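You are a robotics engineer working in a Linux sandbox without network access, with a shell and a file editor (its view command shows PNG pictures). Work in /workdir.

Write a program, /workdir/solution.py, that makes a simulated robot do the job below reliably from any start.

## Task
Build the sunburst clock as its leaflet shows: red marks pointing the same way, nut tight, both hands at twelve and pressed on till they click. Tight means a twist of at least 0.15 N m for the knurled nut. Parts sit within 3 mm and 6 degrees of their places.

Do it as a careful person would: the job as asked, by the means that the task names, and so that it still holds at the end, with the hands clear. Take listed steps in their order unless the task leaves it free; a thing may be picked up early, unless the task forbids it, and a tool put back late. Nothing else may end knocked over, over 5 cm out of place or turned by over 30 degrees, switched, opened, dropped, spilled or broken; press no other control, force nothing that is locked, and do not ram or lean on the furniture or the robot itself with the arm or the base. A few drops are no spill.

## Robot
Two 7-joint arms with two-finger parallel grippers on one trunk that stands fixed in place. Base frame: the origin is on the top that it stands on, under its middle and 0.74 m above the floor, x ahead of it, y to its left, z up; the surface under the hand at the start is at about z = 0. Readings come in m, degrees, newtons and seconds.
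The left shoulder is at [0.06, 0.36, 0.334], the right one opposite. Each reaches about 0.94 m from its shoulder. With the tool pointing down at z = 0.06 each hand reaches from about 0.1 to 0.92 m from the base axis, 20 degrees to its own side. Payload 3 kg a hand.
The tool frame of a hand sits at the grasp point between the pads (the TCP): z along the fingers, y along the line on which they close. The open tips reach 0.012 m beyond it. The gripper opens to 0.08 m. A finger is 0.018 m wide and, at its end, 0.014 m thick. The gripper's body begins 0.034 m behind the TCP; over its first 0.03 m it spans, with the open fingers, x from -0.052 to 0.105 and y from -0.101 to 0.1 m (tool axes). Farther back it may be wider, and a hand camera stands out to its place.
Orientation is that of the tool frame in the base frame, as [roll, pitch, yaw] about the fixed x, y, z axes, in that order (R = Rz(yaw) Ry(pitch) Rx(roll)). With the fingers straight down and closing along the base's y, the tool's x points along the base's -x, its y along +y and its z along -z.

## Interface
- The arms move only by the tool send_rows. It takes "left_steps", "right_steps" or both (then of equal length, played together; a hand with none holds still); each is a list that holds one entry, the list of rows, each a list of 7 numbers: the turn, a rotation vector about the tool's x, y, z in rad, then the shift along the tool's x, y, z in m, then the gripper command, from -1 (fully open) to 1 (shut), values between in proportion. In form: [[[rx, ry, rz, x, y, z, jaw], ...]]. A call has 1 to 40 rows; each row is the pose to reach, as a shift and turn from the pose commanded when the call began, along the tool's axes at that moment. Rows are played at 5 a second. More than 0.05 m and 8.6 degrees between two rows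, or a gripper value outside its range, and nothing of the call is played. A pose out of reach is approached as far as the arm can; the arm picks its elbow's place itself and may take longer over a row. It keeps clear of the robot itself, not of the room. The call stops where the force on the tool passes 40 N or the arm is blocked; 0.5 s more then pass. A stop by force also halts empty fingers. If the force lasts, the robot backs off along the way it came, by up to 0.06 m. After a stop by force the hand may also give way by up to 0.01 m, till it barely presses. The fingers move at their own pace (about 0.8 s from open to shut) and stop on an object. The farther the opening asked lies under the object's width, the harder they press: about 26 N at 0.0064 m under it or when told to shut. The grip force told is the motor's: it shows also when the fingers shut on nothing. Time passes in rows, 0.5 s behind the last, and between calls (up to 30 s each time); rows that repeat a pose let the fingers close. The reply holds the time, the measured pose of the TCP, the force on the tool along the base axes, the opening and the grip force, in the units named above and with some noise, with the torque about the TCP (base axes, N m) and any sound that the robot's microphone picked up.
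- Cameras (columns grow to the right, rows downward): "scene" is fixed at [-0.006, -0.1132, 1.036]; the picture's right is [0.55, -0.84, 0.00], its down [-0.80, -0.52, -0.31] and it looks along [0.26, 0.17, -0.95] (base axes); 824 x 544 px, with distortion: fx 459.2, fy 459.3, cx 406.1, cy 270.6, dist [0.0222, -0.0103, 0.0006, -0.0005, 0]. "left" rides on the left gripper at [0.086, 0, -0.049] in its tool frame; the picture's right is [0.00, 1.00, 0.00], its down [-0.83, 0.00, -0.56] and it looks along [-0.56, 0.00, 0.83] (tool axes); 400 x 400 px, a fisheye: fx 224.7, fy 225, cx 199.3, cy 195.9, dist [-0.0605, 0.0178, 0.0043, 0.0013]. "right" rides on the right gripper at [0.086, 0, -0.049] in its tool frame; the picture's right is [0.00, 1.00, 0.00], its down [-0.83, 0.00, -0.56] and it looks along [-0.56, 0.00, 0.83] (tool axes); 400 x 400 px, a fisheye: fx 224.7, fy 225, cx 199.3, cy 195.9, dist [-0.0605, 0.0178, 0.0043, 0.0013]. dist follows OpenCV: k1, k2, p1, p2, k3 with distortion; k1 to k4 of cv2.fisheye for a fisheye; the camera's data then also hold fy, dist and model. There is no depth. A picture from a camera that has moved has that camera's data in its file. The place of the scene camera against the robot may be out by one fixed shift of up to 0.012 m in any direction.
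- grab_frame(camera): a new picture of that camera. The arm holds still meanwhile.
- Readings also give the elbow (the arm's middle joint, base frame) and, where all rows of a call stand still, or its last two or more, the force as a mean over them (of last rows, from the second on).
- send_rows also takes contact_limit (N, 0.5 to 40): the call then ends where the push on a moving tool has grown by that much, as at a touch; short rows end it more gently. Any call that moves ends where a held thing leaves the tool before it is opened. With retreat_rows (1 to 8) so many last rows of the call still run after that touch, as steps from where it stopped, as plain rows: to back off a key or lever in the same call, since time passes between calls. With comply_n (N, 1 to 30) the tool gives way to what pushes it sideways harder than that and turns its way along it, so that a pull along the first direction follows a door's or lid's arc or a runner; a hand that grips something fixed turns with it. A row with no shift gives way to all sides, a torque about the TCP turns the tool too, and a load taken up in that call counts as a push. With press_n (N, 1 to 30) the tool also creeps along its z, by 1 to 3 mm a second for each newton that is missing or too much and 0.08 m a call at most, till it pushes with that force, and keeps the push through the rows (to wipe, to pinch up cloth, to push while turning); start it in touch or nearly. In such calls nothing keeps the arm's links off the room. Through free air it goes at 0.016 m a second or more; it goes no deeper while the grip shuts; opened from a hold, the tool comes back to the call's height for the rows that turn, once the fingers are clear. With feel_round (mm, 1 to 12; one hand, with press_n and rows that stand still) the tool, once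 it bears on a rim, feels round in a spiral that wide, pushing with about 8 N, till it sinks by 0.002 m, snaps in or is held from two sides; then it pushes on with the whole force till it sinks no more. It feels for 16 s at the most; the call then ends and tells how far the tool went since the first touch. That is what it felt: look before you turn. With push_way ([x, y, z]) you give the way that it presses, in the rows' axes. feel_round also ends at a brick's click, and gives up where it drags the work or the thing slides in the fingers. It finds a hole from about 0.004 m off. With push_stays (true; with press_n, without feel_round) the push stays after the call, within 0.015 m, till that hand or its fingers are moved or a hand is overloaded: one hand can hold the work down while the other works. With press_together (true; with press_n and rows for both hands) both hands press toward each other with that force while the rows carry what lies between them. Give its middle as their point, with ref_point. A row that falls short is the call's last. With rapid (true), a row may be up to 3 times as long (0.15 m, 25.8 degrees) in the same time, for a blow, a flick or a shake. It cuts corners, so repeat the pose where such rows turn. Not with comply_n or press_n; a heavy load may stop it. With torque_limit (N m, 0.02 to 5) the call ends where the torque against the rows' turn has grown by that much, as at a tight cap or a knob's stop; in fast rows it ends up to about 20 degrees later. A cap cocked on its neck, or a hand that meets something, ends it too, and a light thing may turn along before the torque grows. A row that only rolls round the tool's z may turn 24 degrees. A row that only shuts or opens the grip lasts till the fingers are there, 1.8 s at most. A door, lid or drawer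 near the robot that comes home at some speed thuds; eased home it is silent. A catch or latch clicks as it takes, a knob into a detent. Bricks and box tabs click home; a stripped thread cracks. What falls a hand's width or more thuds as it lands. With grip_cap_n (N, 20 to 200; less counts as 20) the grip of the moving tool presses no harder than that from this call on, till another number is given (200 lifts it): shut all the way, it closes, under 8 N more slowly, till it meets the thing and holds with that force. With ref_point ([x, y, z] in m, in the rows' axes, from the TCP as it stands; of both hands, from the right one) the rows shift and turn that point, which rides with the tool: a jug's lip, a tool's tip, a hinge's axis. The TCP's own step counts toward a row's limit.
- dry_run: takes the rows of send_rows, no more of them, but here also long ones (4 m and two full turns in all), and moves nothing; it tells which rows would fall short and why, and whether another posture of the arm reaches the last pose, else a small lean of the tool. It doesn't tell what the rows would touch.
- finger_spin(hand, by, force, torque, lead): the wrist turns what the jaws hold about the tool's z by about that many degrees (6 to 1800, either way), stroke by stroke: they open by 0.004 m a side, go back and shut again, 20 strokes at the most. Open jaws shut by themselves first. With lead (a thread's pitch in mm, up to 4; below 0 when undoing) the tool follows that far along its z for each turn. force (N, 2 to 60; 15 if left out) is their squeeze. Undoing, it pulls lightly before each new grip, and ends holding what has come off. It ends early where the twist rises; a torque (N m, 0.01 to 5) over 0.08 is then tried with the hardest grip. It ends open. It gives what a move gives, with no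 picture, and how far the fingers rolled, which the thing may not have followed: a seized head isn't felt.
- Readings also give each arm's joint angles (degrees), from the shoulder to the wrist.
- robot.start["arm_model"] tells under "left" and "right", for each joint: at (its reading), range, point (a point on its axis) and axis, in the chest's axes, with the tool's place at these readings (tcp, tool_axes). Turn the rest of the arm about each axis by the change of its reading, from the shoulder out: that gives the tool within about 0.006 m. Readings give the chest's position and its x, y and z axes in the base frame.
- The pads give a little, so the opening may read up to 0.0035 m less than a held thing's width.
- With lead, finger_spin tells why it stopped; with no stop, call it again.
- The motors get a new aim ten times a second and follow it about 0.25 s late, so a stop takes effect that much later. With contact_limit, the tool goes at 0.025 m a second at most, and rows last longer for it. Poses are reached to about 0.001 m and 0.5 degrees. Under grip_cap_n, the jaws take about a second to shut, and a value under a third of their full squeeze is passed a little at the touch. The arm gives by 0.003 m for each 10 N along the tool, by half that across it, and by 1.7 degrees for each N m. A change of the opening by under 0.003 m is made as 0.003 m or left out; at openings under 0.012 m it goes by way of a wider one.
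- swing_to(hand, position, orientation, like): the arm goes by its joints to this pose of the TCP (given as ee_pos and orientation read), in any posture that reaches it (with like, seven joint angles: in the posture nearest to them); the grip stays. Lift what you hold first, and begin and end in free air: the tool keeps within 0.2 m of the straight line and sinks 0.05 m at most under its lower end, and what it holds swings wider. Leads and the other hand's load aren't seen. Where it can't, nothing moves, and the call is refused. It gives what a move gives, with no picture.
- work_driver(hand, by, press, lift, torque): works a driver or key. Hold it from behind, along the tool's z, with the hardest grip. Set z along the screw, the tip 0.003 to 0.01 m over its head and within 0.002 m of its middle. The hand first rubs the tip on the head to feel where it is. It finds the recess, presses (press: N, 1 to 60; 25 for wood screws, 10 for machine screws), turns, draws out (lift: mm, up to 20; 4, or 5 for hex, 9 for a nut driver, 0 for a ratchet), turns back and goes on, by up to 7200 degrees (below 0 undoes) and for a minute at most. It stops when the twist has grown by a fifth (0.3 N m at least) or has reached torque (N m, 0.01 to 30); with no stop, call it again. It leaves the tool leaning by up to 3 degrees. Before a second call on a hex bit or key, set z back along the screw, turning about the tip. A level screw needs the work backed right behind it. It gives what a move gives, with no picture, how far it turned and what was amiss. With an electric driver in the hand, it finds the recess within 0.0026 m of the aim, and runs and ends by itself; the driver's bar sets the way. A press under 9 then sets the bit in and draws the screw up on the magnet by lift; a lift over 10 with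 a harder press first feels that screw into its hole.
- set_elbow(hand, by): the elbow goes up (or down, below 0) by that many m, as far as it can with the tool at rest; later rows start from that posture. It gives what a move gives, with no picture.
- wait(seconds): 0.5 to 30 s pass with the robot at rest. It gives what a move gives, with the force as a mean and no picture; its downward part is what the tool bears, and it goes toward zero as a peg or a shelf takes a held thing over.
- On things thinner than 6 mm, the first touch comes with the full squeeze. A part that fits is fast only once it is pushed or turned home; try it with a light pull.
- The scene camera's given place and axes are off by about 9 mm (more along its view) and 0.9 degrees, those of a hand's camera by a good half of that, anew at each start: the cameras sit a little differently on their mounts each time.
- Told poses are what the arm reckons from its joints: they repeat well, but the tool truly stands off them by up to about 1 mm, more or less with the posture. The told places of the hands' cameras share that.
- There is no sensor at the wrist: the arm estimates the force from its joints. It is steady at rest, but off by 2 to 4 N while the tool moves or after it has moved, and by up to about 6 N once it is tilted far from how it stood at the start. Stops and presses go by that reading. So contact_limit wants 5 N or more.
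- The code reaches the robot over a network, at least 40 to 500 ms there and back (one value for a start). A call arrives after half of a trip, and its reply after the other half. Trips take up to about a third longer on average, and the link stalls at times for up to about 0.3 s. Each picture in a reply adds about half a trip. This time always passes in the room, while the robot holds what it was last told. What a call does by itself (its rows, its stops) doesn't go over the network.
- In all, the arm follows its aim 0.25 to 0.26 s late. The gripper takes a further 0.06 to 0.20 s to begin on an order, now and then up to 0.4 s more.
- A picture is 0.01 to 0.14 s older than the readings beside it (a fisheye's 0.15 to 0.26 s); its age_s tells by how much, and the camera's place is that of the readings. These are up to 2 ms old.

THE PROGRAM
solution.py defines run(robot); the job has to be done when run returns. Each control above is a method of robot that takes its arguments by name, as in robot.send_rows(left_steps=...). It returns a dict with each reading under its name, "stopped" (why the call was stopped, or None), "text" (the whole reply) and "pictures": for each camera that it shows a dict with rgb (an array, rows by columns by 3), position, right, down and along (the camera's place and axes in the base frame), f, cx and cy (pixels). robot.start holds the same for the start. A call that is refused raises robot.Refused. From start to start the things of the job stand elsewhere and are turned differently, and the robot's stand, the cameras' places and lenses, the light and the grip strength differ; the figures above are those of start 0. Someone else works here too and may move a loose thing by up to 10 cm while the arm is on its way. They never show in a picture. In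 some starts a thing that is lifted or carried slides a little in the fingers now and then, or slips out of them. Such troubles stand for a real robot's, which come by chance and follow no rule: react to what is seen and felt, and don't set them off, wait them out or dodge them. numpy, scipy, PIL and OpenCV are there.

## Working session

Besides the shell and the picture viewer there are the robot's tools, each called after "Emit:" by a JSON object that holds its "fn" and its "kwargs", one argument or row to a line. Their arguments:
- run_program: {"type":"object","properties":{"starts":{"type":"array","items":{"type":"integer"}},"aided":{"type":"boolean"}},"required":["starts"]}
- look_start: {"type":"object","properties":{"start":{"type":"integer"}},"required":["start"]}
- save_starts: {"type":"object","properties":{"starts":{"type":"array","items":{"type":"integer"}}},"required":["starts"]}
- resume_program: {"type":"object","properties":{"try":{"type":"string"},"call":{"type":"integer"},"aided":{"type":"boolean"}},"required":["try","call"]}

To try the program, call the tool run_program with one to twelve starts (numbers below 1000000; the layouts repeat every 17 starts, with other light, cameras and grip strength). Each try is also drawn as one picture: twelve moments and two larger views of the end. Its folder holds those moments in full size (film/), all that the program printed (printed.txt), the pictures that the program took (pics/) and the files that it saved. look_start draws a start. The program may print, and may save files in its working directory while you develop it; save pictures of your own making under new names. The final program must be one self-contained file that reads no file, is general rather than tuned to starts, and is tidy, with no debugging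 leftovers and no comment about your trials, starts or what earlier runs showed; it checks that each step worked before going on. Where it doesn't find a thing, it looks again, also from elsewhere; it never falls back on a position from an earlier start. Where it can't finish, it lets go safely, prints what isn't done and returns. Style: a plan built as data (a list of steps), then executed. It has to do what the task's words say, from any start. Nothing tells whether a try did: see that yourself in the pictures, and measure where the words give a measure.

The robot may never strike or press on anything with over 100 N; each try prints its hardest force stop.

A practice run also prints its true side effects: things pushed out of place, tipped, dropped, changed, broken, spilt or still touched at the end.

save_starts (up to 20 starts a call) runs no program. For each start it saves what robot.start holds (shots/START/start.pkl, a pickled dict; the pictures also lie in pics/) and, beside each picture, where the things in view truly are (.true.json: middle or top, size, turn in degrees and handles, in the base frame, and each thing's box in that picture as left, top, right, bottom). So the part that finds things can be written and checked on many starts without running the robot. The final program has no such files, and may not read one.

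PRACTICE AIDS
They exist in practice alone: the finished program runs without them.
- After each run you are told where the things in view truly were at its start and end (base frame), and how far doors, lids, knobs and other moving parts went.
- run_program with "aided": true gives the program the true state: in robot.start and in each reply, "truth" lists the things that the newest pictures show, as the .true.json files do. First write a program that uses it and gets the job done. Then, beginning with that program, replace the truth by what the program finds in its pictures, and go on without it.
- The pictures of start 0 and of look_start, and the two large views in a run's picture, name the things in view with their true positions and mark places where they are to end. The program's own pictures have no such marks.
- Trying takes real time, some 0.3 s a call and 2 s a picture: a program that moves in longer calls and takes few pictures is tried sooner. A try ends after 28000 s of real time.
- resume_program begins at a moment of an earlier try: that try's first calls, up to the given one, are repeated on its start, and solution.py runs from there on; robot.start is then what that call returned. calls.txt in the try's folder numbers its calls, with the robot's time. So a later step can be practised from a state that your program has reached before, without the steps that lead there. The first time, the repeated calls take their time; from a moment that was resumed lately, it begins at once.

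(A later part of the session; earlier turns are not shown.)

View /workdir/runs/061_start7/film.png

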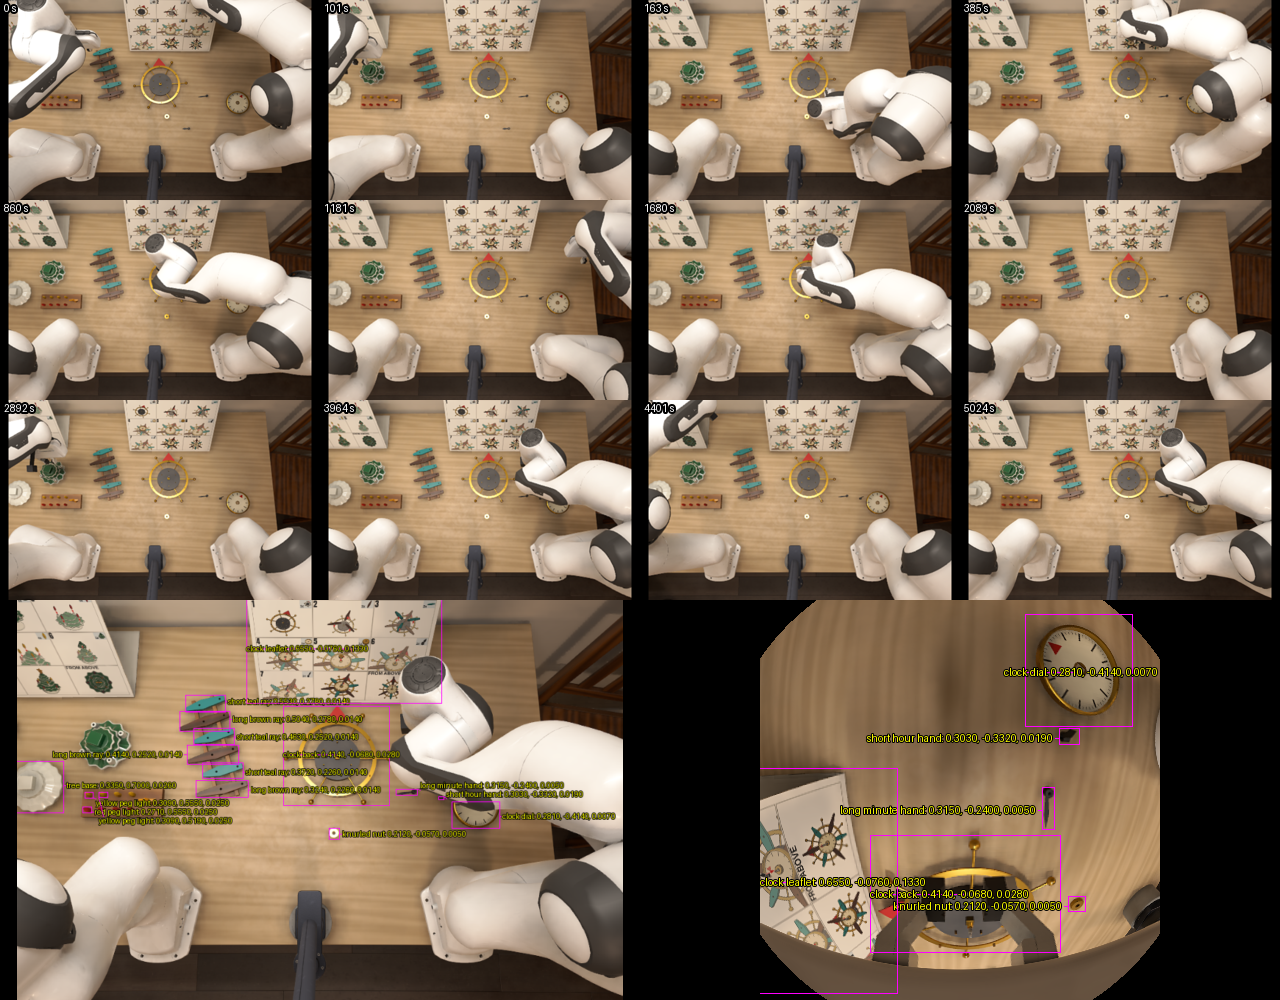

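```bash
cd /workdir && ls src dev && wc -l src/*.py clock.py && cat solution.py && cat dev/tumble.py dev/spy.py
```

```text
dev:
__pycache__
build.sh
cal1.py
cal_back_cam.npy
cal_back_tcp.npy
cal_lback_cam.npy
cals.pkl
data.py
drop.py
g1.py
g2.py
g3.py
g4.py
g5.py
g_job_old.txt
gd.py
geo.py
gfit.py
gfit2.py
hops.py
hub.png
hubpics.py
keep
kin.py
kin0.py
lay.py
lib.py
m0.png
m1.png
m2.png
m3.png
m4.png
mont.py
mount.py
probe.py
probe10.py
probe2.py
probe3.py
probe4.py
probe5.py
probe6.py
probe7.py
probe8.py
probe9.py
pv.py
r1.txt
r2.txt
reach.py
sh1.py
show.py
show_fits.py
skew.py
spy.py
src_v1
src_v2
src_v3
src_v4
src_v5
src_v6
t1.py
t10.py
t11.py
t12.py
t13.py
t14.py
t15.py
t16.pkl
t16.py
t2.py
t20.py
t21.py
t21a.pkl
t21b.pkl
t21b.py
t22.py
t23.py
t24.py
t24_0.pkl
t24_1.pkl
t24b.py
t25.py
t26.py
t27.py
t28.py
t29.py
t3.py
t30.py
t31.py
t32.py
t33.py
t34.py
t35.py
t4.py
t40.py
t41.py
t5.py
t6.py
t7.py
t8.py
t9.py
t_kin.py
tight1.py
tri.py
tumble.py
v.png
v2.png
vis.py

src:
a_geom.py
b_shapes.py
c_view.py
d_kin.py
e_arm.py
f_bench.py
g_grip.py
h_job.py
i_plan.py
    81 src/a_geom.py
   214 src/b_shapes.py
   250 src/c_view.py
   299 src/d_kin.py
   170 src/e_arm.py
   309 src/f_bench.py
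   378 src/g_grip.py
   387 src/h_job.py
    33 src/i_plan.py
  2121 clock.py
  4242 total
import sys; sys.path[:0]=['/workdir','/workdir/dev']; import tumble
def run(robot): tumble.run(robot,8)
"""dev only: lets the clock's hands tumble and has them picked up again"""
import sys,time,traceback; sys.path[:0]=['/workdir','/workdir/dev']
import spy, drop, clock as C, numpy as np
def run(robot,trials=6,state=None,budget=900):
    sp=spy.install(robot); job=C.Job(sp); t0=time.time()
    rng=np.random.default_rng(int(abs(robot.start['right_ee_pos'][0]*1e4+robot.start['left_ee_pos'][1]*1e7)))
    drop.install(job,0,share=0)
    def adopt(self,things,least,f=C.Bench.adopt):
        spy.log('   adopt',[(t.shape.name,getattr(t.shape,'way',''),round(t.quality,2),round(self.credit(t),2),(t.pose[:3,3]*1e3).round().tolist()) for t in things[:4]]); return f(self,things,least)
    C.Bench.adopt=adopt
    try:
        if state: spy.restore(job,state)
        else: job.carry_out(C.PLAN[0]); spy.store(job,sp,'state0.pkl')
        for k in range(trials):
            step=C.PLAN[10+k%2]; key=step.shape.name.split()[0]
            def act(job,step):
                arm=job.pick(step.shape,step.place); arm.look()
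                print('picked',[(u['name'],u['tilt']) for u in sp.truth or [] if key in u['name']],'t',sp.t)
                spot=next(job.free_spots(step.shape))
                for _ in range(30):
                    tool=C.shift(*spot[:2,3],rng.uniform(.09,.13))@C.turn('z',rng.uniform(-180,180))@C.turn('x',rng.uniform(-35,35))@C.downward(0,rng.uniform(35,58))
                    try: arm.swing_to(tool); break
                    except C.Setback: pass
                arm.set_jaw(.03); arm.held=None; job.last_seen[step.shape]=arm.tool; spy.log('DROP',key)
                job.look_for(step.shape); print('lies as',job.loose[-1].shape.name,[(u['name'],u['tilt']) for u in sp.truth or [] if key in u['name']],'t',sp.t)
                raise StopIteration
            def back(job,step):
                arm=job.pick(step.shape,step.place); arm.look()
                print('  again',[(u['name'],u['tilt']) for u in sp.truth or [] if key in u['name']],'t',sp.t); job.set_down(arm)
            spy.log('== trial',k,key,'call',sp.n)
            try: job.carry_out(step._replace(action=act))
            except StopIteration: pass
            if job.loose[-1].shape.part is not job.loose[-1].shape and not job.carry_out(step._replace(action=back)): print('GAVE UP'); break
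            if time.time()-t0>budget: break
    except Exception: traceback.print_exc(file=sys.stdout)
    sp.save()
"""dev instrumentation: logs fits and replies to log.txt, keeps pictures with truth, stores state per step"""
import sys,time,pickle,traceback; sys.path[:0]=['/workdir','/workdir/dev']
import clock as C, numpy as np
np.set_printoptions(precision=2,suppress=True,linewidth=200)
SC=np.array([1e3]*3+[57.3]*3)
SH={x.name:x for x in(C.BACK,C.DIAL,C.NUT,C.BROWN_RAY,C.TEAL_RAY,C.HOUR_HAND,C.MINUTE_HAND,C.LEAFLET)}
LOG=None
def log(*a):
    global LOG
    LOG=LOG or open('log.txt','w'); print(*a,file=LOG,flush=True)
class Spy:
    def __init__(s,robot):
        s._r=robot; s.start=robot.start; s.Refused=robot.Refused; s.n=0; s.truth=robot.start.get('truth'); s.fits=[]; s.views={}; s.t=0; s.last=robot.start
    def __getattr__(s,name):
        f=getattr(s._r,name)
        def call(**kw):
            s.n+=1
            try: r=f(**kw)
            except s.Refused as e: log(f' #{s.n} {name} REFUSED {e}',kw.get('hand'),'to',np.round(kw.get('like',[0]),1).tolist(),'from',s.last.get('right_joint angles'),s.last.get('left_joint angles')); raise
            if 'left_joint angles' in r: s.last=r
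            if name=='grab_frame': s.truth=r.get('truth')
            else:
                side=kw.get('hand') or ('left' if 'left_steps' in kw else 'right'); s.t=r['t']
                opt={k:v for k,v in kw.items() if k not in('hand','left_steps','right_steps','position','orientation','like','push_way')}
                extra=[l[:110] for l in r['text'].split('\n') if not l.startswith(('left','right','chest','t:','stops so far','head pan'))]
                who=sys._getframe(1)
                while who.f_code.co_name in('sink','rows','glide','move','rise','press','set_jaw','swing','hop','centre'): last=who.f_code.co_name; who=who.f_back
                if opt or extra or r['stopped']: log(f" #{s.n} {who.f_code.co_name} {side[0]} {opt} z={r[side+'_ee_pos'][2]*1e3:.1f} F={r[side+'_force']} T={r[side+'_ft_torque'][2]} gap={r[side+'_finger_gap']}/{r[side+'_grip_force']} {extra or ''}")
            return r
        return call
def wrapm(cls,name,after):
    f=getattr(cls,name)
    def g(self,*a,**k):
        r=f(self,*a,**k); after(self,r,*a); return r
    setattr(cls,name,g)
def install(robot):
    spy=Spy(robot); fit0=C.fit; V0=C.View.__init__
    def init(self,picture,*a,**k):
        V0(self,picture,*a,**k); self.pic=picture; self.n=spy.n; self.truth=spy.truth
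    C.View.__init__=init
    def fit(shape,views,guess,spread,reach=4.,covers=lambda v,w:(),carrier=None):
        t=fit0(shape,views,guess,spread,reach,covers,carrier or (lambda v:np.eye(4)))
        who=sys._getframe(1)
        while who.f_code.co_name in('fit_back','<genexpr>','<listcomp>','best_of'): who=who.f_back
        if views[0].mount.calibrated and (who.f_code.co_name not in('candidates','seen_on_clock','refit_propped') or t.quality>(.45 if who.f_code.co_name=='candidates' else .65)):
            log(f"   fit#{views[-1].n} {who.f_code.co_name} {shape.name} q={t.quality:.2f} n={sum(len(m.found) for m in t.matches)} d={C.untwist(C.inv(guess)@t.pose)*SC} at={t.pose[:3,3]*1e3}")
            spy.fits.append(dict(who=who.f_code.co_name,shape=shape.name,held=carrier is not None,guess=guess,pose=t.pose,q=t.quality,spread=spread,reach=reach,views=[v.n for v in views],covers=[[(c.shape.name,c.pose) for c in covers(v,t.pose)] for v in views]))
        for v in views: spy.views[v.n]=dict(pic=v.pic,gap=v.gap,error=v.mount.error,truth=v.truth)
        return t
    C.fit=fit
    wrapm(C.Picker,'choose',lambda j,r,*a: log('choice',r and (r.arm.side,f'cost {r.cost:.1f} drawback {r.grip.drawback:.1f} yaw {C.heading(r.grip.tool):.0f} tilt {180-C.lean(r.grip.tool):.0f} x {r.grip.tool[0,3]*1e3:.0f} open {r.grip.opening*1e3:.0f} parked {r.parked[0]}',r.posture.round(),r.thing.pose[:3,3]*1e3)))
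    wrapm(C.Job,'wring',lambda j,r,*a: log('   wring',round(r,3)))
    wrapm(C.Job,'choose_ball',lambda j,r,*a: log('ball',r.arm.side,round(r.cost,1),round(180-C.lean(r.grip.tool)),r.posture.round()))
    wrapm(C.Job,'height_over',lambda j,r,arm,place: log('   offset',C.untwist(C.inv(j.back@place)@arm.tool@arm.held.pose)*SC))
    wrapm(C.Job,'seen_on_clock',lambda j,r,part,view: log('   on clock',part.shape.name,None if r is None else round(C.heading(r),1),[(t['name'][:9],t['centre'],t['yaw'],t['tilt']) for t in spy.truth or [] if part.shape in C.HANDS and ('hand' in t['name'] or 'back' in t['name'])]))
    wrapm(C.Job,'nut_height',lambda j,r,*a: log('   nut height',round(r*1e3,2),[(t['yaw'],t['foot_top_z'][0]) for t in spy.truth or [] if t['name'] in('knurled nut','clock back')]))
    spy.save=lambda: pickle.dump(dict(fits=spy.fits,views=spy.views),open('fits.pkl','wb'))
    return spy
def restore(job,path):
    s=pickle.load(open(path,'rb'))
    job.set_back(s['back']); job.loose=[C.Thing(SH[n],p) for n,p in s['loose']]; job.mounted=[C.Thing(SH[n],p) for n,p in s['mounted']]
    job.room.leaflet=s['leaflet']; job.room.clutter=s['clutter']; job.kit_places=s.get('kit',[t.pose[:2,3] for t in job.loose]); job.ray_places=s.get('rays',[])
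    if 'rest' in s: job.rest,job.rest_home=s['rest']
    else: job.rest=job.rest_home=C.level(np.median(job.ray_places,0),0.); job.ray_places=[C.inv(job.rest)@p for p in job.ray_places]
    for k,a in job.arms.items(): a.mount.error,a.offsets,a.jaw=s['err'][k]; a.mount.calibrated=True; a.read(a.reply)
def store(job,spy,path='state.pkl'):
    pickle.dump(dict(back=job.back,loose=[(t.shape.name,t.pose) for t in job.loose],mounted=[(t.shape.name,t.pose) for t in job.mounted],leaflet=job.room.leaflet,clutter=job.room.clutter,kit=job.kit_places,rays=job.ray_places,rest=(job.rest,job.rest_home),err={s:(a.mount.error,a.offsets,a.jaw) for s,a in job.arms.items()},n=spy.n),open(path,'wb'))
def run(robot,state=None,first=0,last=99,prepare=None):
    spy=install(robot); job=C.Job(spy); t0=time.time()
    try:
        if state: restore(job,state)
        if prepare: prepare(job)
        for k,step in list(enumerate(C.PLAN))[first:last+1]:
            log(f'== {k} {step.name} call {spy.n} t={spy.t} real={time.time()-t0:.0f}')
            if not job.carry_out(step): print('GAVE UP at',step.name); job.carry_out(C.STAND_CLEAR); break
            store(job,spy,f'state{k}.pkl')
        else: print('done',round(time.time()-t0),'s')
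    except Exception: traceback.print_exc(file=sys.stdout)
    log(f'== end call {spy.n} t={spy.t} real={time.time()-t0:.0f}'); spy.save()
```

```bash
cd /workdir && sed -n 1,520p clock.py
```

```text
"""Builds the sunburst clock: rays, dial, nut and hands, in the order of its leaflet.

Every part is found by matching its known outline against the pictures of the hand
cameras, which are first calibrated on the clock back. Lengths are in m, angles in degrees.
"""
from collections import namedtuple
from contextlib import contextmanager
from itertools import chain, combinations_with_replacement, islice, product

import cv2
import numpy as np
from numpy.linalg import inv, norm
from scipy.spatial.transform import Rotation

MM = 0.001
SIDES = ("right", "left")


class Setback(Exception):
    """A step did not work out as planned; it may be tried again."""


# ---------------------------------------------------------------- poses

def pose(position=(0, 0, 0), axes=np.eye(3)):
    result = np.eye(4)
    result[:3, :3], result[:3, 3] = axes, position
    return result


def turn(axis, degrees):
    return pose(axes=Rotation.from_euler(axis, degrees, degrees=True).as_matrix())


def shift(x=0.0, y=0.0, z=0.0):
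    return pose((x, y, z))


def twist(vector):
    """The pose of a shift (first three numbers) and a rotation vector (last three, rad)."""
    return pose(vector[:3], Rotation.from_rotvec(vector[3:]).as_matrix())


def untwist(frame):
    return np.r_[frame[:3, 3], Rotation.from_matrix(frame[:3, :3]).as_rotvec()]


def carry(frame, points):
    return np.asarray(points) @ frame[:3, :3].T + frame[:3, 3]


def heading(frame):
    return np.degrees(np.arctan2(frame[1, 0], frame[0, 0]))


def lean(frame):
    return np.degrees(np.arccos(np.clip(frame[2, 2], -1, 1)))


def angle_of(frame):
    return np.degrees(norm(untwist(frame)[3:]))


def apart(a, b):
    return norm(a[:2, 3] - b[:2, 3])


def wrap(degrees):
    return (degrees + 180) % 360 - 180


def level(frame, z):
    """The same place and heading, lying flat at height z."""
    return shift(frame[0, 3], frame[1, 3], z) @ turn("z", heading(frame))


def downward(yaw=0.0, tilt=0.0):
    """Fingers down with the camera looking toward yaw; a positive tilt raises the camera."""
    return turn("z", yaw) @ turn("y", 180 + tilt)


# ---------------------------------------------------------------- the parts' shapes

# Weights on log(red, green, blue) that are higher inside an outline than outside it.
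TONES = {"gold": (0.5, 0.45, -0.8), "red": (1.0, -1.0, 0.0), "teal": (-0.9, 0.7, 0.2),
         "brown": (1.6, -3.25, 1.6), "grey": (-1.0, -0.2, 0.9), "dark": (-0.4, -0.3, -0.1),
         "black": (-0.55, -0.2, 0.35), "paper": (-0.9, 0.0, 1.4)}
ALWAYS, NEAR, FAR = 0, 1, -1
CELL = 0.5 * MM

# Short pieces of outline, three points each, with the inside on their left.
Edges = namedtuple("Edges", "points tangents bulge facing tone")


def circle(radius, x=0.0, y=0.0):
    angles = np.linspace(0, 2 * np.pi, 181)
    return np.c_[x + radius * np.cos(angles), y + radius * np.sin(angles)]


def mirrored(*half):
    """A closed outline from its left half, given from the front to the rear."""
    left = np.array(half, float)
    return np.vstack([left, left[::-1] * [1, -1], left[:1]])


def spun(outline, degrees):
    return np.asarray(outline, float) @ turn("z", degrees)[:2, :2].T


class Shape:
    """A part's outlines and heights, drawn in mm. Its x axis is the way that it points."""

    def __init__(self, name, pitch, reach, symmetry=1):
        self.name, self.pitch, self.symmetry = name, pitch, symmetry
        # A part that may fall over has further shapes for that, its upsets.
        self.part, self.upsets = self, []
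        self.reach = reach * MM
        self.edges = None
        self.tops = np.zeros((int(2 * self.reach / CELL) + 1,) * 2, np.float32)
        self.corners = np.zeros((0, 3))

    def line(self, path, z, tone, facing=ALWAYS, bulge=0.0):
        path = np.c_[np.asarray(path, float), np.broadcast_to(z, len(path))]
        lengths = np.r_[0, norm(np.diff(path, axis=0), axis=1).cumsum()]
        count = max(round(lengths[-1] / self.pitch), 10 if np.allclose(path[0], path[-1]) else 2)
        marks = (np.arange(3 * count) + 0.5) / (3 * count) * lengths[-1]

        def along(where):
            return np.stack([np.interp(where, lengths, axis) for axis in path.T], 1).reshape(count, 3, 3)

        tangents = along(marks + lengths[-1] / count / 6) - along(marks - lengths[-1] / count / 6)
        tangents /= norm(tangents, axis=2, keepdims=True)
        keep = (tangents[:, 0] * tangents[:, 2]).sum(1) > 0.85
        new = Edges(along(marks)[keep] * MM, tangents[keep],
                    *(np.full(keep.sum(), value) for value in (bulge * MM, facing, tone)))
        self.edges = new if self.edges is None else Edges(*map(np.concatenate, zip(self.edges, new)))

    def fill(self, outline, top):
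        cells = (np.asarray(outline) * MM + self.reach) / CELL
        cv2.fillPoly(self.tops, [np.round(cells * 16).astype(np.int32)], top * MM, shift=4)
        self.corners = np.vstack([self.corners, np.c_[outline, np.zeros(len(outline))][::1 + len(outline) // 12] * MM])

    def prism(self, outline, bottom, top, tone):
        self.line(outline, top, tone, FAR)
        self.line(outline, bottom, tone, NEAR)
        self.fill(outline, top)

    def top_at(self, points):
        cells = np.round((points[..., :2] + self.reach) / CELL).astype(int).clip(0, len(self.tops) - 1)
        return self.tops[cells[..., 1], cells[..., 0]]

    def hides(self, points, eye):
        """Which of these points, given in the part's frame, lie behind it when seen from the eye."""
        sight = (eye - points) / np.maximum(eye[2] - points[:, 2:], 1e-3)
        low = np.maximum(-points[:, 2:], 0) + 0.6 * MM
        rises = low + np.linspace(0, 1, 24) ** 1.5 * np.maximum(self.tops.max() - points[:, 2:] - low, 0)
        probes = points[:, None] + sight[:, None] * rises[..., None]
        return (probes[..., 2] < self.top_at(probes)).any(1)


def back_shape():
    shape = Shape("clock back", 5, 146)
    shape.line(circle(58.2), 18, "grey", FAR)
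    for outline in (circle(100.4), circle(90.8)[::-1]):
        shape.line(outline, 18, "gold", FAR)
        shape.line(outline, 14.5, "gold", NEAR)
    for way in (1, -1):
        shape.line([(140, 1.8 * way), (100, 31.3 * way)][::way], 17.5, "red")
    shape.fill(mirrored((142, 0), (100, 31)), 18)
    for angle in range(30, 360, 60):
        shape.line(spun(circle(0.01, 132.8), angle), 13.5, "gold", bulge=6.8)
        shape.fill(spun(circle(6.8, 132.8), angle), 10)
        for span, way in product(((62, 87), (103, 122)), (1, -1)):
            shape.line(spun([(x, 0) for x in span[::way]], angle), 13.5, "gold", bulge=1.75)
    for radius, top in ((58, 18), (7, 28), (4, 38), (2.5, 48), (1.5, 56)):
        shape.fill(circle(radius), top)
    return shape


def ray_shape(name, tip, tone):
    """Its origin is at its widest place."""
    shape = Shape(name, 4, 76)
    shape.prism(mirrored((tip, 4.5), (0, 13.4), (-60, 7.5)), 0, 8, tone)
    for x in (-48, 7):
        shape.line(circle(2.6, x), 8, "dark")
    return shape


def dial_shape():
    shape = Shape("dial", 4, 60)
    shape.line(circle(55), 10.6, "gold", FAR, bulge=2)
    shape.line(circle(57), 0, "gold", NEAR)
    shape.line(circle(53)[::-1], 3, "gold", NEAR)
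    shape.line(mirrored((49.5, 0), (34, 8.3)), 3, "red")
    for angle, way in product(range(30, 360, 30), (1, -1)):
        shape.line(spun([(40, -way), (49, -way)][::way], angle), 3, "dark")
    shape.fill(circle(57), 13)
    shape.fill(circle(53), 3)
    return shape


def nut_shape():
    shape = Shape("nut", 3, 16, symmetry=360)
    shape.prism(circle(12.85), 0, 7.8, "gold")
    shape.line(circle(4.1), 8.4, "dark")
    return shape


def standing_hand(name, blade, hole, blade_height):
    shape = Shape(name, 2, 53)
    outline = mirrored(*blade)
    for side in (outline[:3], outline[3:6]):
        shape.line(side, blade_height, "black")
    shape.fill(outline, 1)
    shape.prism(circle(5.9)[12:-12], 0, 8.8, "black")
    shape.line(circle(hole), 9, "dark")
    return shape


def inverted_hand(name, blade, hole, tip_drop):
    """A hand that stands upside down, rocked so that its tip is so much lower than its root."""
    shape = standing_hand(f"inverted {name}", blade, hole, 8.3)
    rocked = shift(0.006) @ turn("y", np.degrees(tip_drop / (blade[0][0] - 6))) @ shift(-0.006)
    shape.edges = shape.edges._replace(points=carry(rocked, shape.edges.points),
                                       tangents=shape.edges.tangents @ rocked[:3, :3].T)
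    shape.way = 0
    return shape


def toppled_hand(name, blade, way):
    """A hand that lies on its side, with its hub to the left of its blade (way 1) or to the right (-1)."""
    shape = Shape(f"toppled {name}", 2, 53)
    x, width = np.transpose(blade)
    middle = 6 - x * (6 - width[1]) / x[1]
    up, along = circle(5.9)[np.r_[150:180, :31]].T
    for side in (1, -1):
        shape.line([(0, 4.5 * side), (0, -4.5 * side)], 6, "black", bulge=5.9)
        for rise, facing in ((1, FAR), (-1, NEAR)):
            shape.line([(-side * place, 4.5 * side) for place in along], 6 + rise * up, "black", facing)
            shape.line([(place, 0.5 * side - 4 * way) for place in x[::side]],
                       (middle + rise * width)[::side], "black", facing)
    shape.fill(mirrored((6, 4.5), (-6, 4.5)), 6)
    shape.way = way
    return shape


def hand_shape(name, blade, hole):
    shape = standing_hand(name, blade, hole, 0.5)
    shape.upsets = [*(inverted_hand(name, blade, hole, tip_drop) for tip_drop in (0, 8)),
                    *(toppled_hand(name, blade, way) for way in (1, -1))]
    for upset in shape.upsets:
        upset.part = shape
    return shape


def rest_shape():
    """The rays lie across its two bars, with their origins on its y axis."""
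    shape = Shape("rays' rest", 5, 145)
    for x in (-33, 17):
        shape.fill(mirrored((x + 10, 140), (x, 140)), 10)
    return shape


def leaflet_shape():
    """Its origin is the middle of its foot, and it leans along x."""
    shape = Shape("leaflet", 12, 215)
    shape.line([(0, 210), (0, -210)], 0, "paper")
    run = 1 / np.tan(np.radians(LEAFLET_SLOPE))
    for way in (1, -1):
        heights = np.array([4.0, 100])[::way]
        shape.line([(z * run, -210 * way) for z in heights], heights, "paper")
    return shape


LEAFLET_WIDTH, LEAFLET_HEIGHT, LEAFLET_SLOPE = 0.42, 0.265, 62.0
BACK, DIAL, NUT, REST, LEAFLET = back_shape(), dial_shape(), nut_shape(), rest_shape(), leaflet_shape()
BROWN_RAY = ray_shape("long brown ray", 72, "brown")
TEAL_RAY = ray_shape("short teal ray", 44, "teal")
HOUR_HAND = hand_shape("hour hand", [(34.8, 0), (21, 5.0), (6, 2.4)], 2.5)
MINUTE_HAND = hand_shape("minute hand", [(50.5, 0), (31, 3.45), (6, 2.2)], 1.55)
RAYS, HANDS = (BROWN_RAY, TEAL_RAY), (HOUR_HAND, MINUTE_HAND)
SMALL = (NUT, *HANDS)


class Thing:
    """A part and where it is."""

    def __init__(self, shape, where, quality=1.0):
        self.shape, self.pose, self.quality = shape, where, quality

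    @property
    def flat(self):
        return level(self.pose, self.pose[2, 3])


# ---------------------------------------------------------------- pictures

CAMERA = pose((0.086, 0, -0.049), np.array([[0, -0.8267, -0.5626], [1, 0, 0], [0, -0.5626, 0.8267]]))
PICTURE_RADIUS = 226


class Mount:
    """How a hand camera truly sits, against the place that is told for it."""

    def __init__(self):
        self.error = np.eye(4)
        self.calibrated = False


def camera_at(place, yaw, tilt):
    """The tool pose that puts the camera at this place."""
    return shift(*place) @ downward(yaw, tilt) @ shift(*-CAMERA[:3, 3])


def camera_on(target, distance, yaw, tilt):
    """The tool pose that has the target in the middle of the picture."""
    return camera_at(target - distance * (downward(yaw, tilt) @ CAMERA)[:3, 2], yaw, tilt)


def unit(vectors):
    return vectors / np.maximum(norm(vectors, axis=-1, keepdims=True), 1e-12)


def log_colour(colours):
    return np.log(np.maximum(colours, 0) + 10)


def gripper_boxes(gap):
    """Lowest and highest corners, in the tool's frame, of the boxes that cover the gripper."""
    boxes = [[(-0.05, -0.11, -0.2), (0.031, 0.11, -0.033)]]
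    for way, (wide, thick, low, high) in product((1, -1), ((0.01, 0.016, -0.02, 0.0125), (0.012, 0.03, -0.04, -0.01))):
        boxes.append(np.sort([(-wide, way * (gap / 2 + 0.001), low), (wide, way * (gap / 2 + thick), high)], 0))
    return np.array(boxes)


class View:
    """One picture of a hand camera."""

    def __init__(self, picture, mount, gap, held=None):
        self.mount, self.gap, self.held = mount, gap, held
        axes = np.stack([picture["right"], picture["down"], picture["along"]], 1)
        self.told = pose(picture["position"], Rotation.from_matrix(axes).as_matrix())
        self.tool = self.told @ inv(CAMERA)
        self.image = cv2.GaussianBlur(np.asarray(picture["rgb"], np.float32), (0, 0), 0.6)
        self.centre = np.array([picture["cx"], picture["cy"]])
        self.focal = np.array([picture["f"], picture["fy"]])
        self.lens = [*picture["dist"][3::-1], 1.0]

    @property
    def camera(self):
        return self.told @ self.mount.error

    def pixels(self, points, camera=None):
        local = carry(inv(self.camera if camera is None else camera), points)
        angle = np.arctan2(norm(local[..., :2], axis=-1), local[..., 2])
        return self.centre + self.focal * unit(local[..., :2]) * (angle * np.polyval(self.lens, angle ** 2))[..., None]

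    def colours(self, pixels):
        """The colours at a two-dimensional array of pixels."""
        return cv2.remap(self.image, pixels.astype(np.float32), None, cv2.INTER_CUBIC)

    def shows(self, points):
        """Which points lie within the picture and not behind the gripper."""
        pixels = self.pixels(points)
        seen = ((pixels > 4) & (pixels < np.array(self.image.shape[1::-1]) - 5)).all(-1)
        seen &= norm(pixels - self.centre, axis=-1) < PICTURE_RADIUS
        eye = carry(inv(self.tool), self.camera[:3, 3])
        sight = carry(inv(self.tool), points) - eye + 1e-9
        doubt = 0.0 if self.mount.calibrated else 0.006
        for low, high in gripper_boxes(self.gap):
            a, b = (low - doubt - eye) / sight, (high + doubt - eye) / sight
            seen &= np.minimum(a, b).max(-1).clip(0) > np.maximum(a, b).min(-1).clip(None, 1)
        return seen


# ---------------------------------------------------------------- fitting an outline

PROFILE_STEP = 0.25
WEAKEST_EDGE = 0.07
# A piece of outline does not count if it is seen end on (sine of the angle), or if all round it is white.
END_ON, WASHED_OUT = 0.22, 190

# Pieces of the outline, their points in the part's frame, where each was seen, and its normal there.
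Matches = namedtuple("Matches", "pieces points pixels normals found")


def match_edges(view, shape, where, reach, covers):
    """Looks for each visible piece of the outline within reach pixels of where it should be."""
    edges, eye = shape.edges, carry(inv(where), view.camera[:3, 3])
    outward = unit(np.cross(edges.tangents, eye - edges.points))
    points = edges.points + outward * edges.bulge[:, None, None]
    wall = np.cross(edges.tangents[:, 1], (0, 0, 1))
    keep = edges.facing * (wall * (eye - points[:, 1])).sum(1) >= 0
    keep &= norm(np.cross(edges.tangents[:, 1], unit(eye - points[:, 1])), axis=1) > END_ON
    keep &= ~shape.hides(points[:, 1] + wall * 0.8 * MM, eye)
    for side in (-1, 1):
        probes = carry(where, points[:, 1 + side] + outward[:, 1] * (side + 0.5) * 0.6 * MM)
        keep &= view.shows(probes)
        for cover in covers:
            local, lens = carry(inv(cover.pose), probes), carry(inv(cover.pose), view.camera[:3, 3])
            keep &= ~cover.shape.hides(local, lens)
            if shape in HANDS and cover.shape in HANDS:
                # A black outline does not show in front of a black part either.
                beyond = lens + (local - lens) * lens[2] / (lens[2] - local[:, 2:])
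                keep &= ~cover.shape.hides(beyond, lens) | (edges.tone != "black")
    points, count = points[keep], keep.sum()
    if not count:
        return Matches(np.zeros(0, int), np.zeros((0, 3)), np.zeros((0, 2)), np.zeros((0, 2)), np.zeros(0, bool))

    pixels = view.pixels(carry(where, points))
    along = unit(view.pixels(carry(where, points + 1e-5 * edges.tangents[keep])) - pixels)
    normals = np.stack([-along[..., 1], along[..., 0]], -1)
    offsets = np.arange(-reach - 2.5, reach + 2.6, PROFILE_STEP)
    profiles = view.colours((pixels[:, :, None] + normals[:, :, None] * offsets[:, None]).reshape(3 * count, -1, 2))
    profiles = profiles.reshape(count, 3, -1, 3).mean(1)

    rows, logs = np.arange(count), log_colour(profiles)
    tones = np.array([TONES[tone] for tone in edges.tone[keep]])
    contrasts = logs[:, 5:-15] - logs[:, 15:-5]
    steps = np.einsum("nkc,nc->nk", contrasts, tones)
    if shape in RAYS:
        # Where glare takes their colour away, a contrast of any kind will do.
        pale = steps.max(1) < 2 * WEAKEST_EDGE
        steps[pale] = np.maximum(steps, 0.4 * norm(contrasts, axis=2))[pale]
    best = (steps * np.exp(-0.4 * (offsets[10:-10] / reach) ** 2)).argmax(1)
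    near = profiles[rows[:, None], best[:, None] + np.arange(21)]
    slopes = np.einsum("nkc,nc->nk", near[:, :-6] - near[:, 6:], near[:, 5] - near[:, 15])
    peak = slopes[:, 1:-1].argmax(1) + 1
    a, b, c = (slopes[rows, peak + k] for k in (-1, 0, 1))
    offset = offsets[best + peak + 3] + PROFILE_STEP * np.clip((a - c) / np.minimum(a - 2 * b + c, -1e-6) / 2, -1, 1)
    found = (steps[rows, best] > WEAKEST_EDGE) & (b >= a) & (b >= c)
    matches = (np.flatnonzero(keep), points[:, 1], pixels[:, 1] + normals[:, 1] * offset[:, None], normals[:, 1], found)
    telling = found | (profiles.min((1, 2)) < WASHED_OUT)
    return Matches(*(column[telling] for column in matches))


def misfit(view, matches, where, camera=None):
    """How many pixels each edge that was found lies off the outline."""
    off = view.pixels(carry(where, matches.points), camera) - matches.pixels
    return (off * matches.normals).sum(1)[matches.found]


def settle(residuals, spread, start, scale):
    """Robust least squares for numbers that are expected within spread of zero."""
    x = np.array(start, float)
    for _ in range(4):
        off = residuals(x)
        rates = np.stack([residuals(x + 1e-6 * step) - off for step in np.eye(len(x))], 1) / 1e-6
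        weighted = rates.T / (scale ** 2 + off ** 2) / 2
        x -= np.linalg.solve(weighted @ rates + np.diag(spread ** -2.0), weighted @ off + x / spread ** 2)
    return x


def leeway(across, up, tilt, spin):
    """How far a pose may be off: across and up in mm, tilt and spin in degrees."""
    return np.r_[np.array([across, across, up]) * MM, np.radians([tilt, tilt, spin])]


def fit(shape, views, guess, spread, reach=4.0, covers=lambda view, where: (), carrier=lambda view: np.eye(4)):
    """The part near a guessed pose; its quality is the share of its visible outline that was found."""
    x = np.zeros(6)
    for span in [r for r in (12.0, 8.0, 6.0, 4.0, 3.0, 2.0, 1.5, 1.5) if r <= reach]:
        places = [carrier(view) @ guess for view in views]
        matches = [match_edges(view, shape, place @ twist(x), span, covers(view, place @ twist(x)))
                   for view, place in zip(views, places)]

        def residuals(change):
            moved = twist(change)
            return np.concatenate([misfit(v, m, p @ moved) for v, m, p in zip(views, matches, places)])

        x = settle(residuals, spread, x, span / 4)
    visible = sum(len(m.found) for m in matches)
    quality = (abs(residuals(x)) < 0.8).sum() / max(visible, len(shape.edges.bulge) / 6)
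    thing = Thing(shape, guess @ twist(x), quality)
    thing.matches = matches
    return thing


def calibrate(views, backs):
    """The mount's error and the back's pose that explain all views, and how many pixels the worst is off."""
    mount = views[0].mount
    first, x = level(backs[0].pose, 0.0), np.zeros(12)
    matches = [back.matches[0] for back in backs]

    def misfits(change):
        where = first @ twist(change[6:])
        return [misfit(view, m, where, view.told @ mount.error @ twist(change[:6])) for view, m in zip(views, matches)]

    for scale in (8.0, 2.0, 0.5, 0.4):
        x = settle(lambda change: np.concatenate(misfits(change)),
                   np.r_[leeway(8, 8, 1, 1), leeway(20, 1, 0.3, 3)], x, scale)
    return mount.error @ twist(x[:6]), first @ twist(x[6:]), max(np.median(abs(off)) for off in misfits(x))


# ---------------------------------------------------------------- searching the table

DIRECTIONS = 16
ROSE = np.array([(np.cos(a), np.sin(a)) for a in np.arange(DIRECTIONS) * 2 * np.pi / DIRECTIONS], np.float32)


def edge_evidence(view, grid, z, tone, facing):
    """For each direction and each place at height z: how much it looks like such an edge, and if it is seen."""
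    points = np.dstack([grid, np.full(grid.shape[:2], z)])
    pixels = view.pixels(points)
    shade = cv2.GaussianBlur(log_colour(view.colours(pixels)) @ np.float32(TONES[tone]), (0, 0), 0.8)
    slope = -np.dstack(np.gradient(shade))
    stretch = 1 / np.maximum(norm(np.gradient(pixels, axis=0), axis=2), 0.3).clip(None, 1)
    size = norm(slope, axis=2) + 1e-6
    strength = np.clip(size * stretch / 0.04 - 0.4, 0, 1)
    agreement = np.clip((slope @ ROSE.T) / size[..., None] * 5 - 3.8, 0, 1) * strength[..., None]
    agreement = cv2.blur(cv2.dilate(agreement.astype(np.float32), np.ones((3, 3))), (3, 3))
    seen = view.shows(points)[..., None] & (facing * ((view.camera[:2, 3] - grid) @ ROSE.T) >= 0)
    return np.moveaxis([(agreement - 0.35) * seen, seen], -1, 1).astype(np.float32)


def search(shape, views, centre, extent, z, cell, count, headings=None, vacant=lambda places: True):
    """The likeliest poses of a part that lies flat at height z, within extent of the centre."""
    edges = shape.edges
    pick = np.linspace(0, len(edges.bulge) - 1, min(len(edges.bulge), 160)).astype(int)
    outward = unit(np.cross(edges.tangents[pick, 1], (0, 0, 1)))
```

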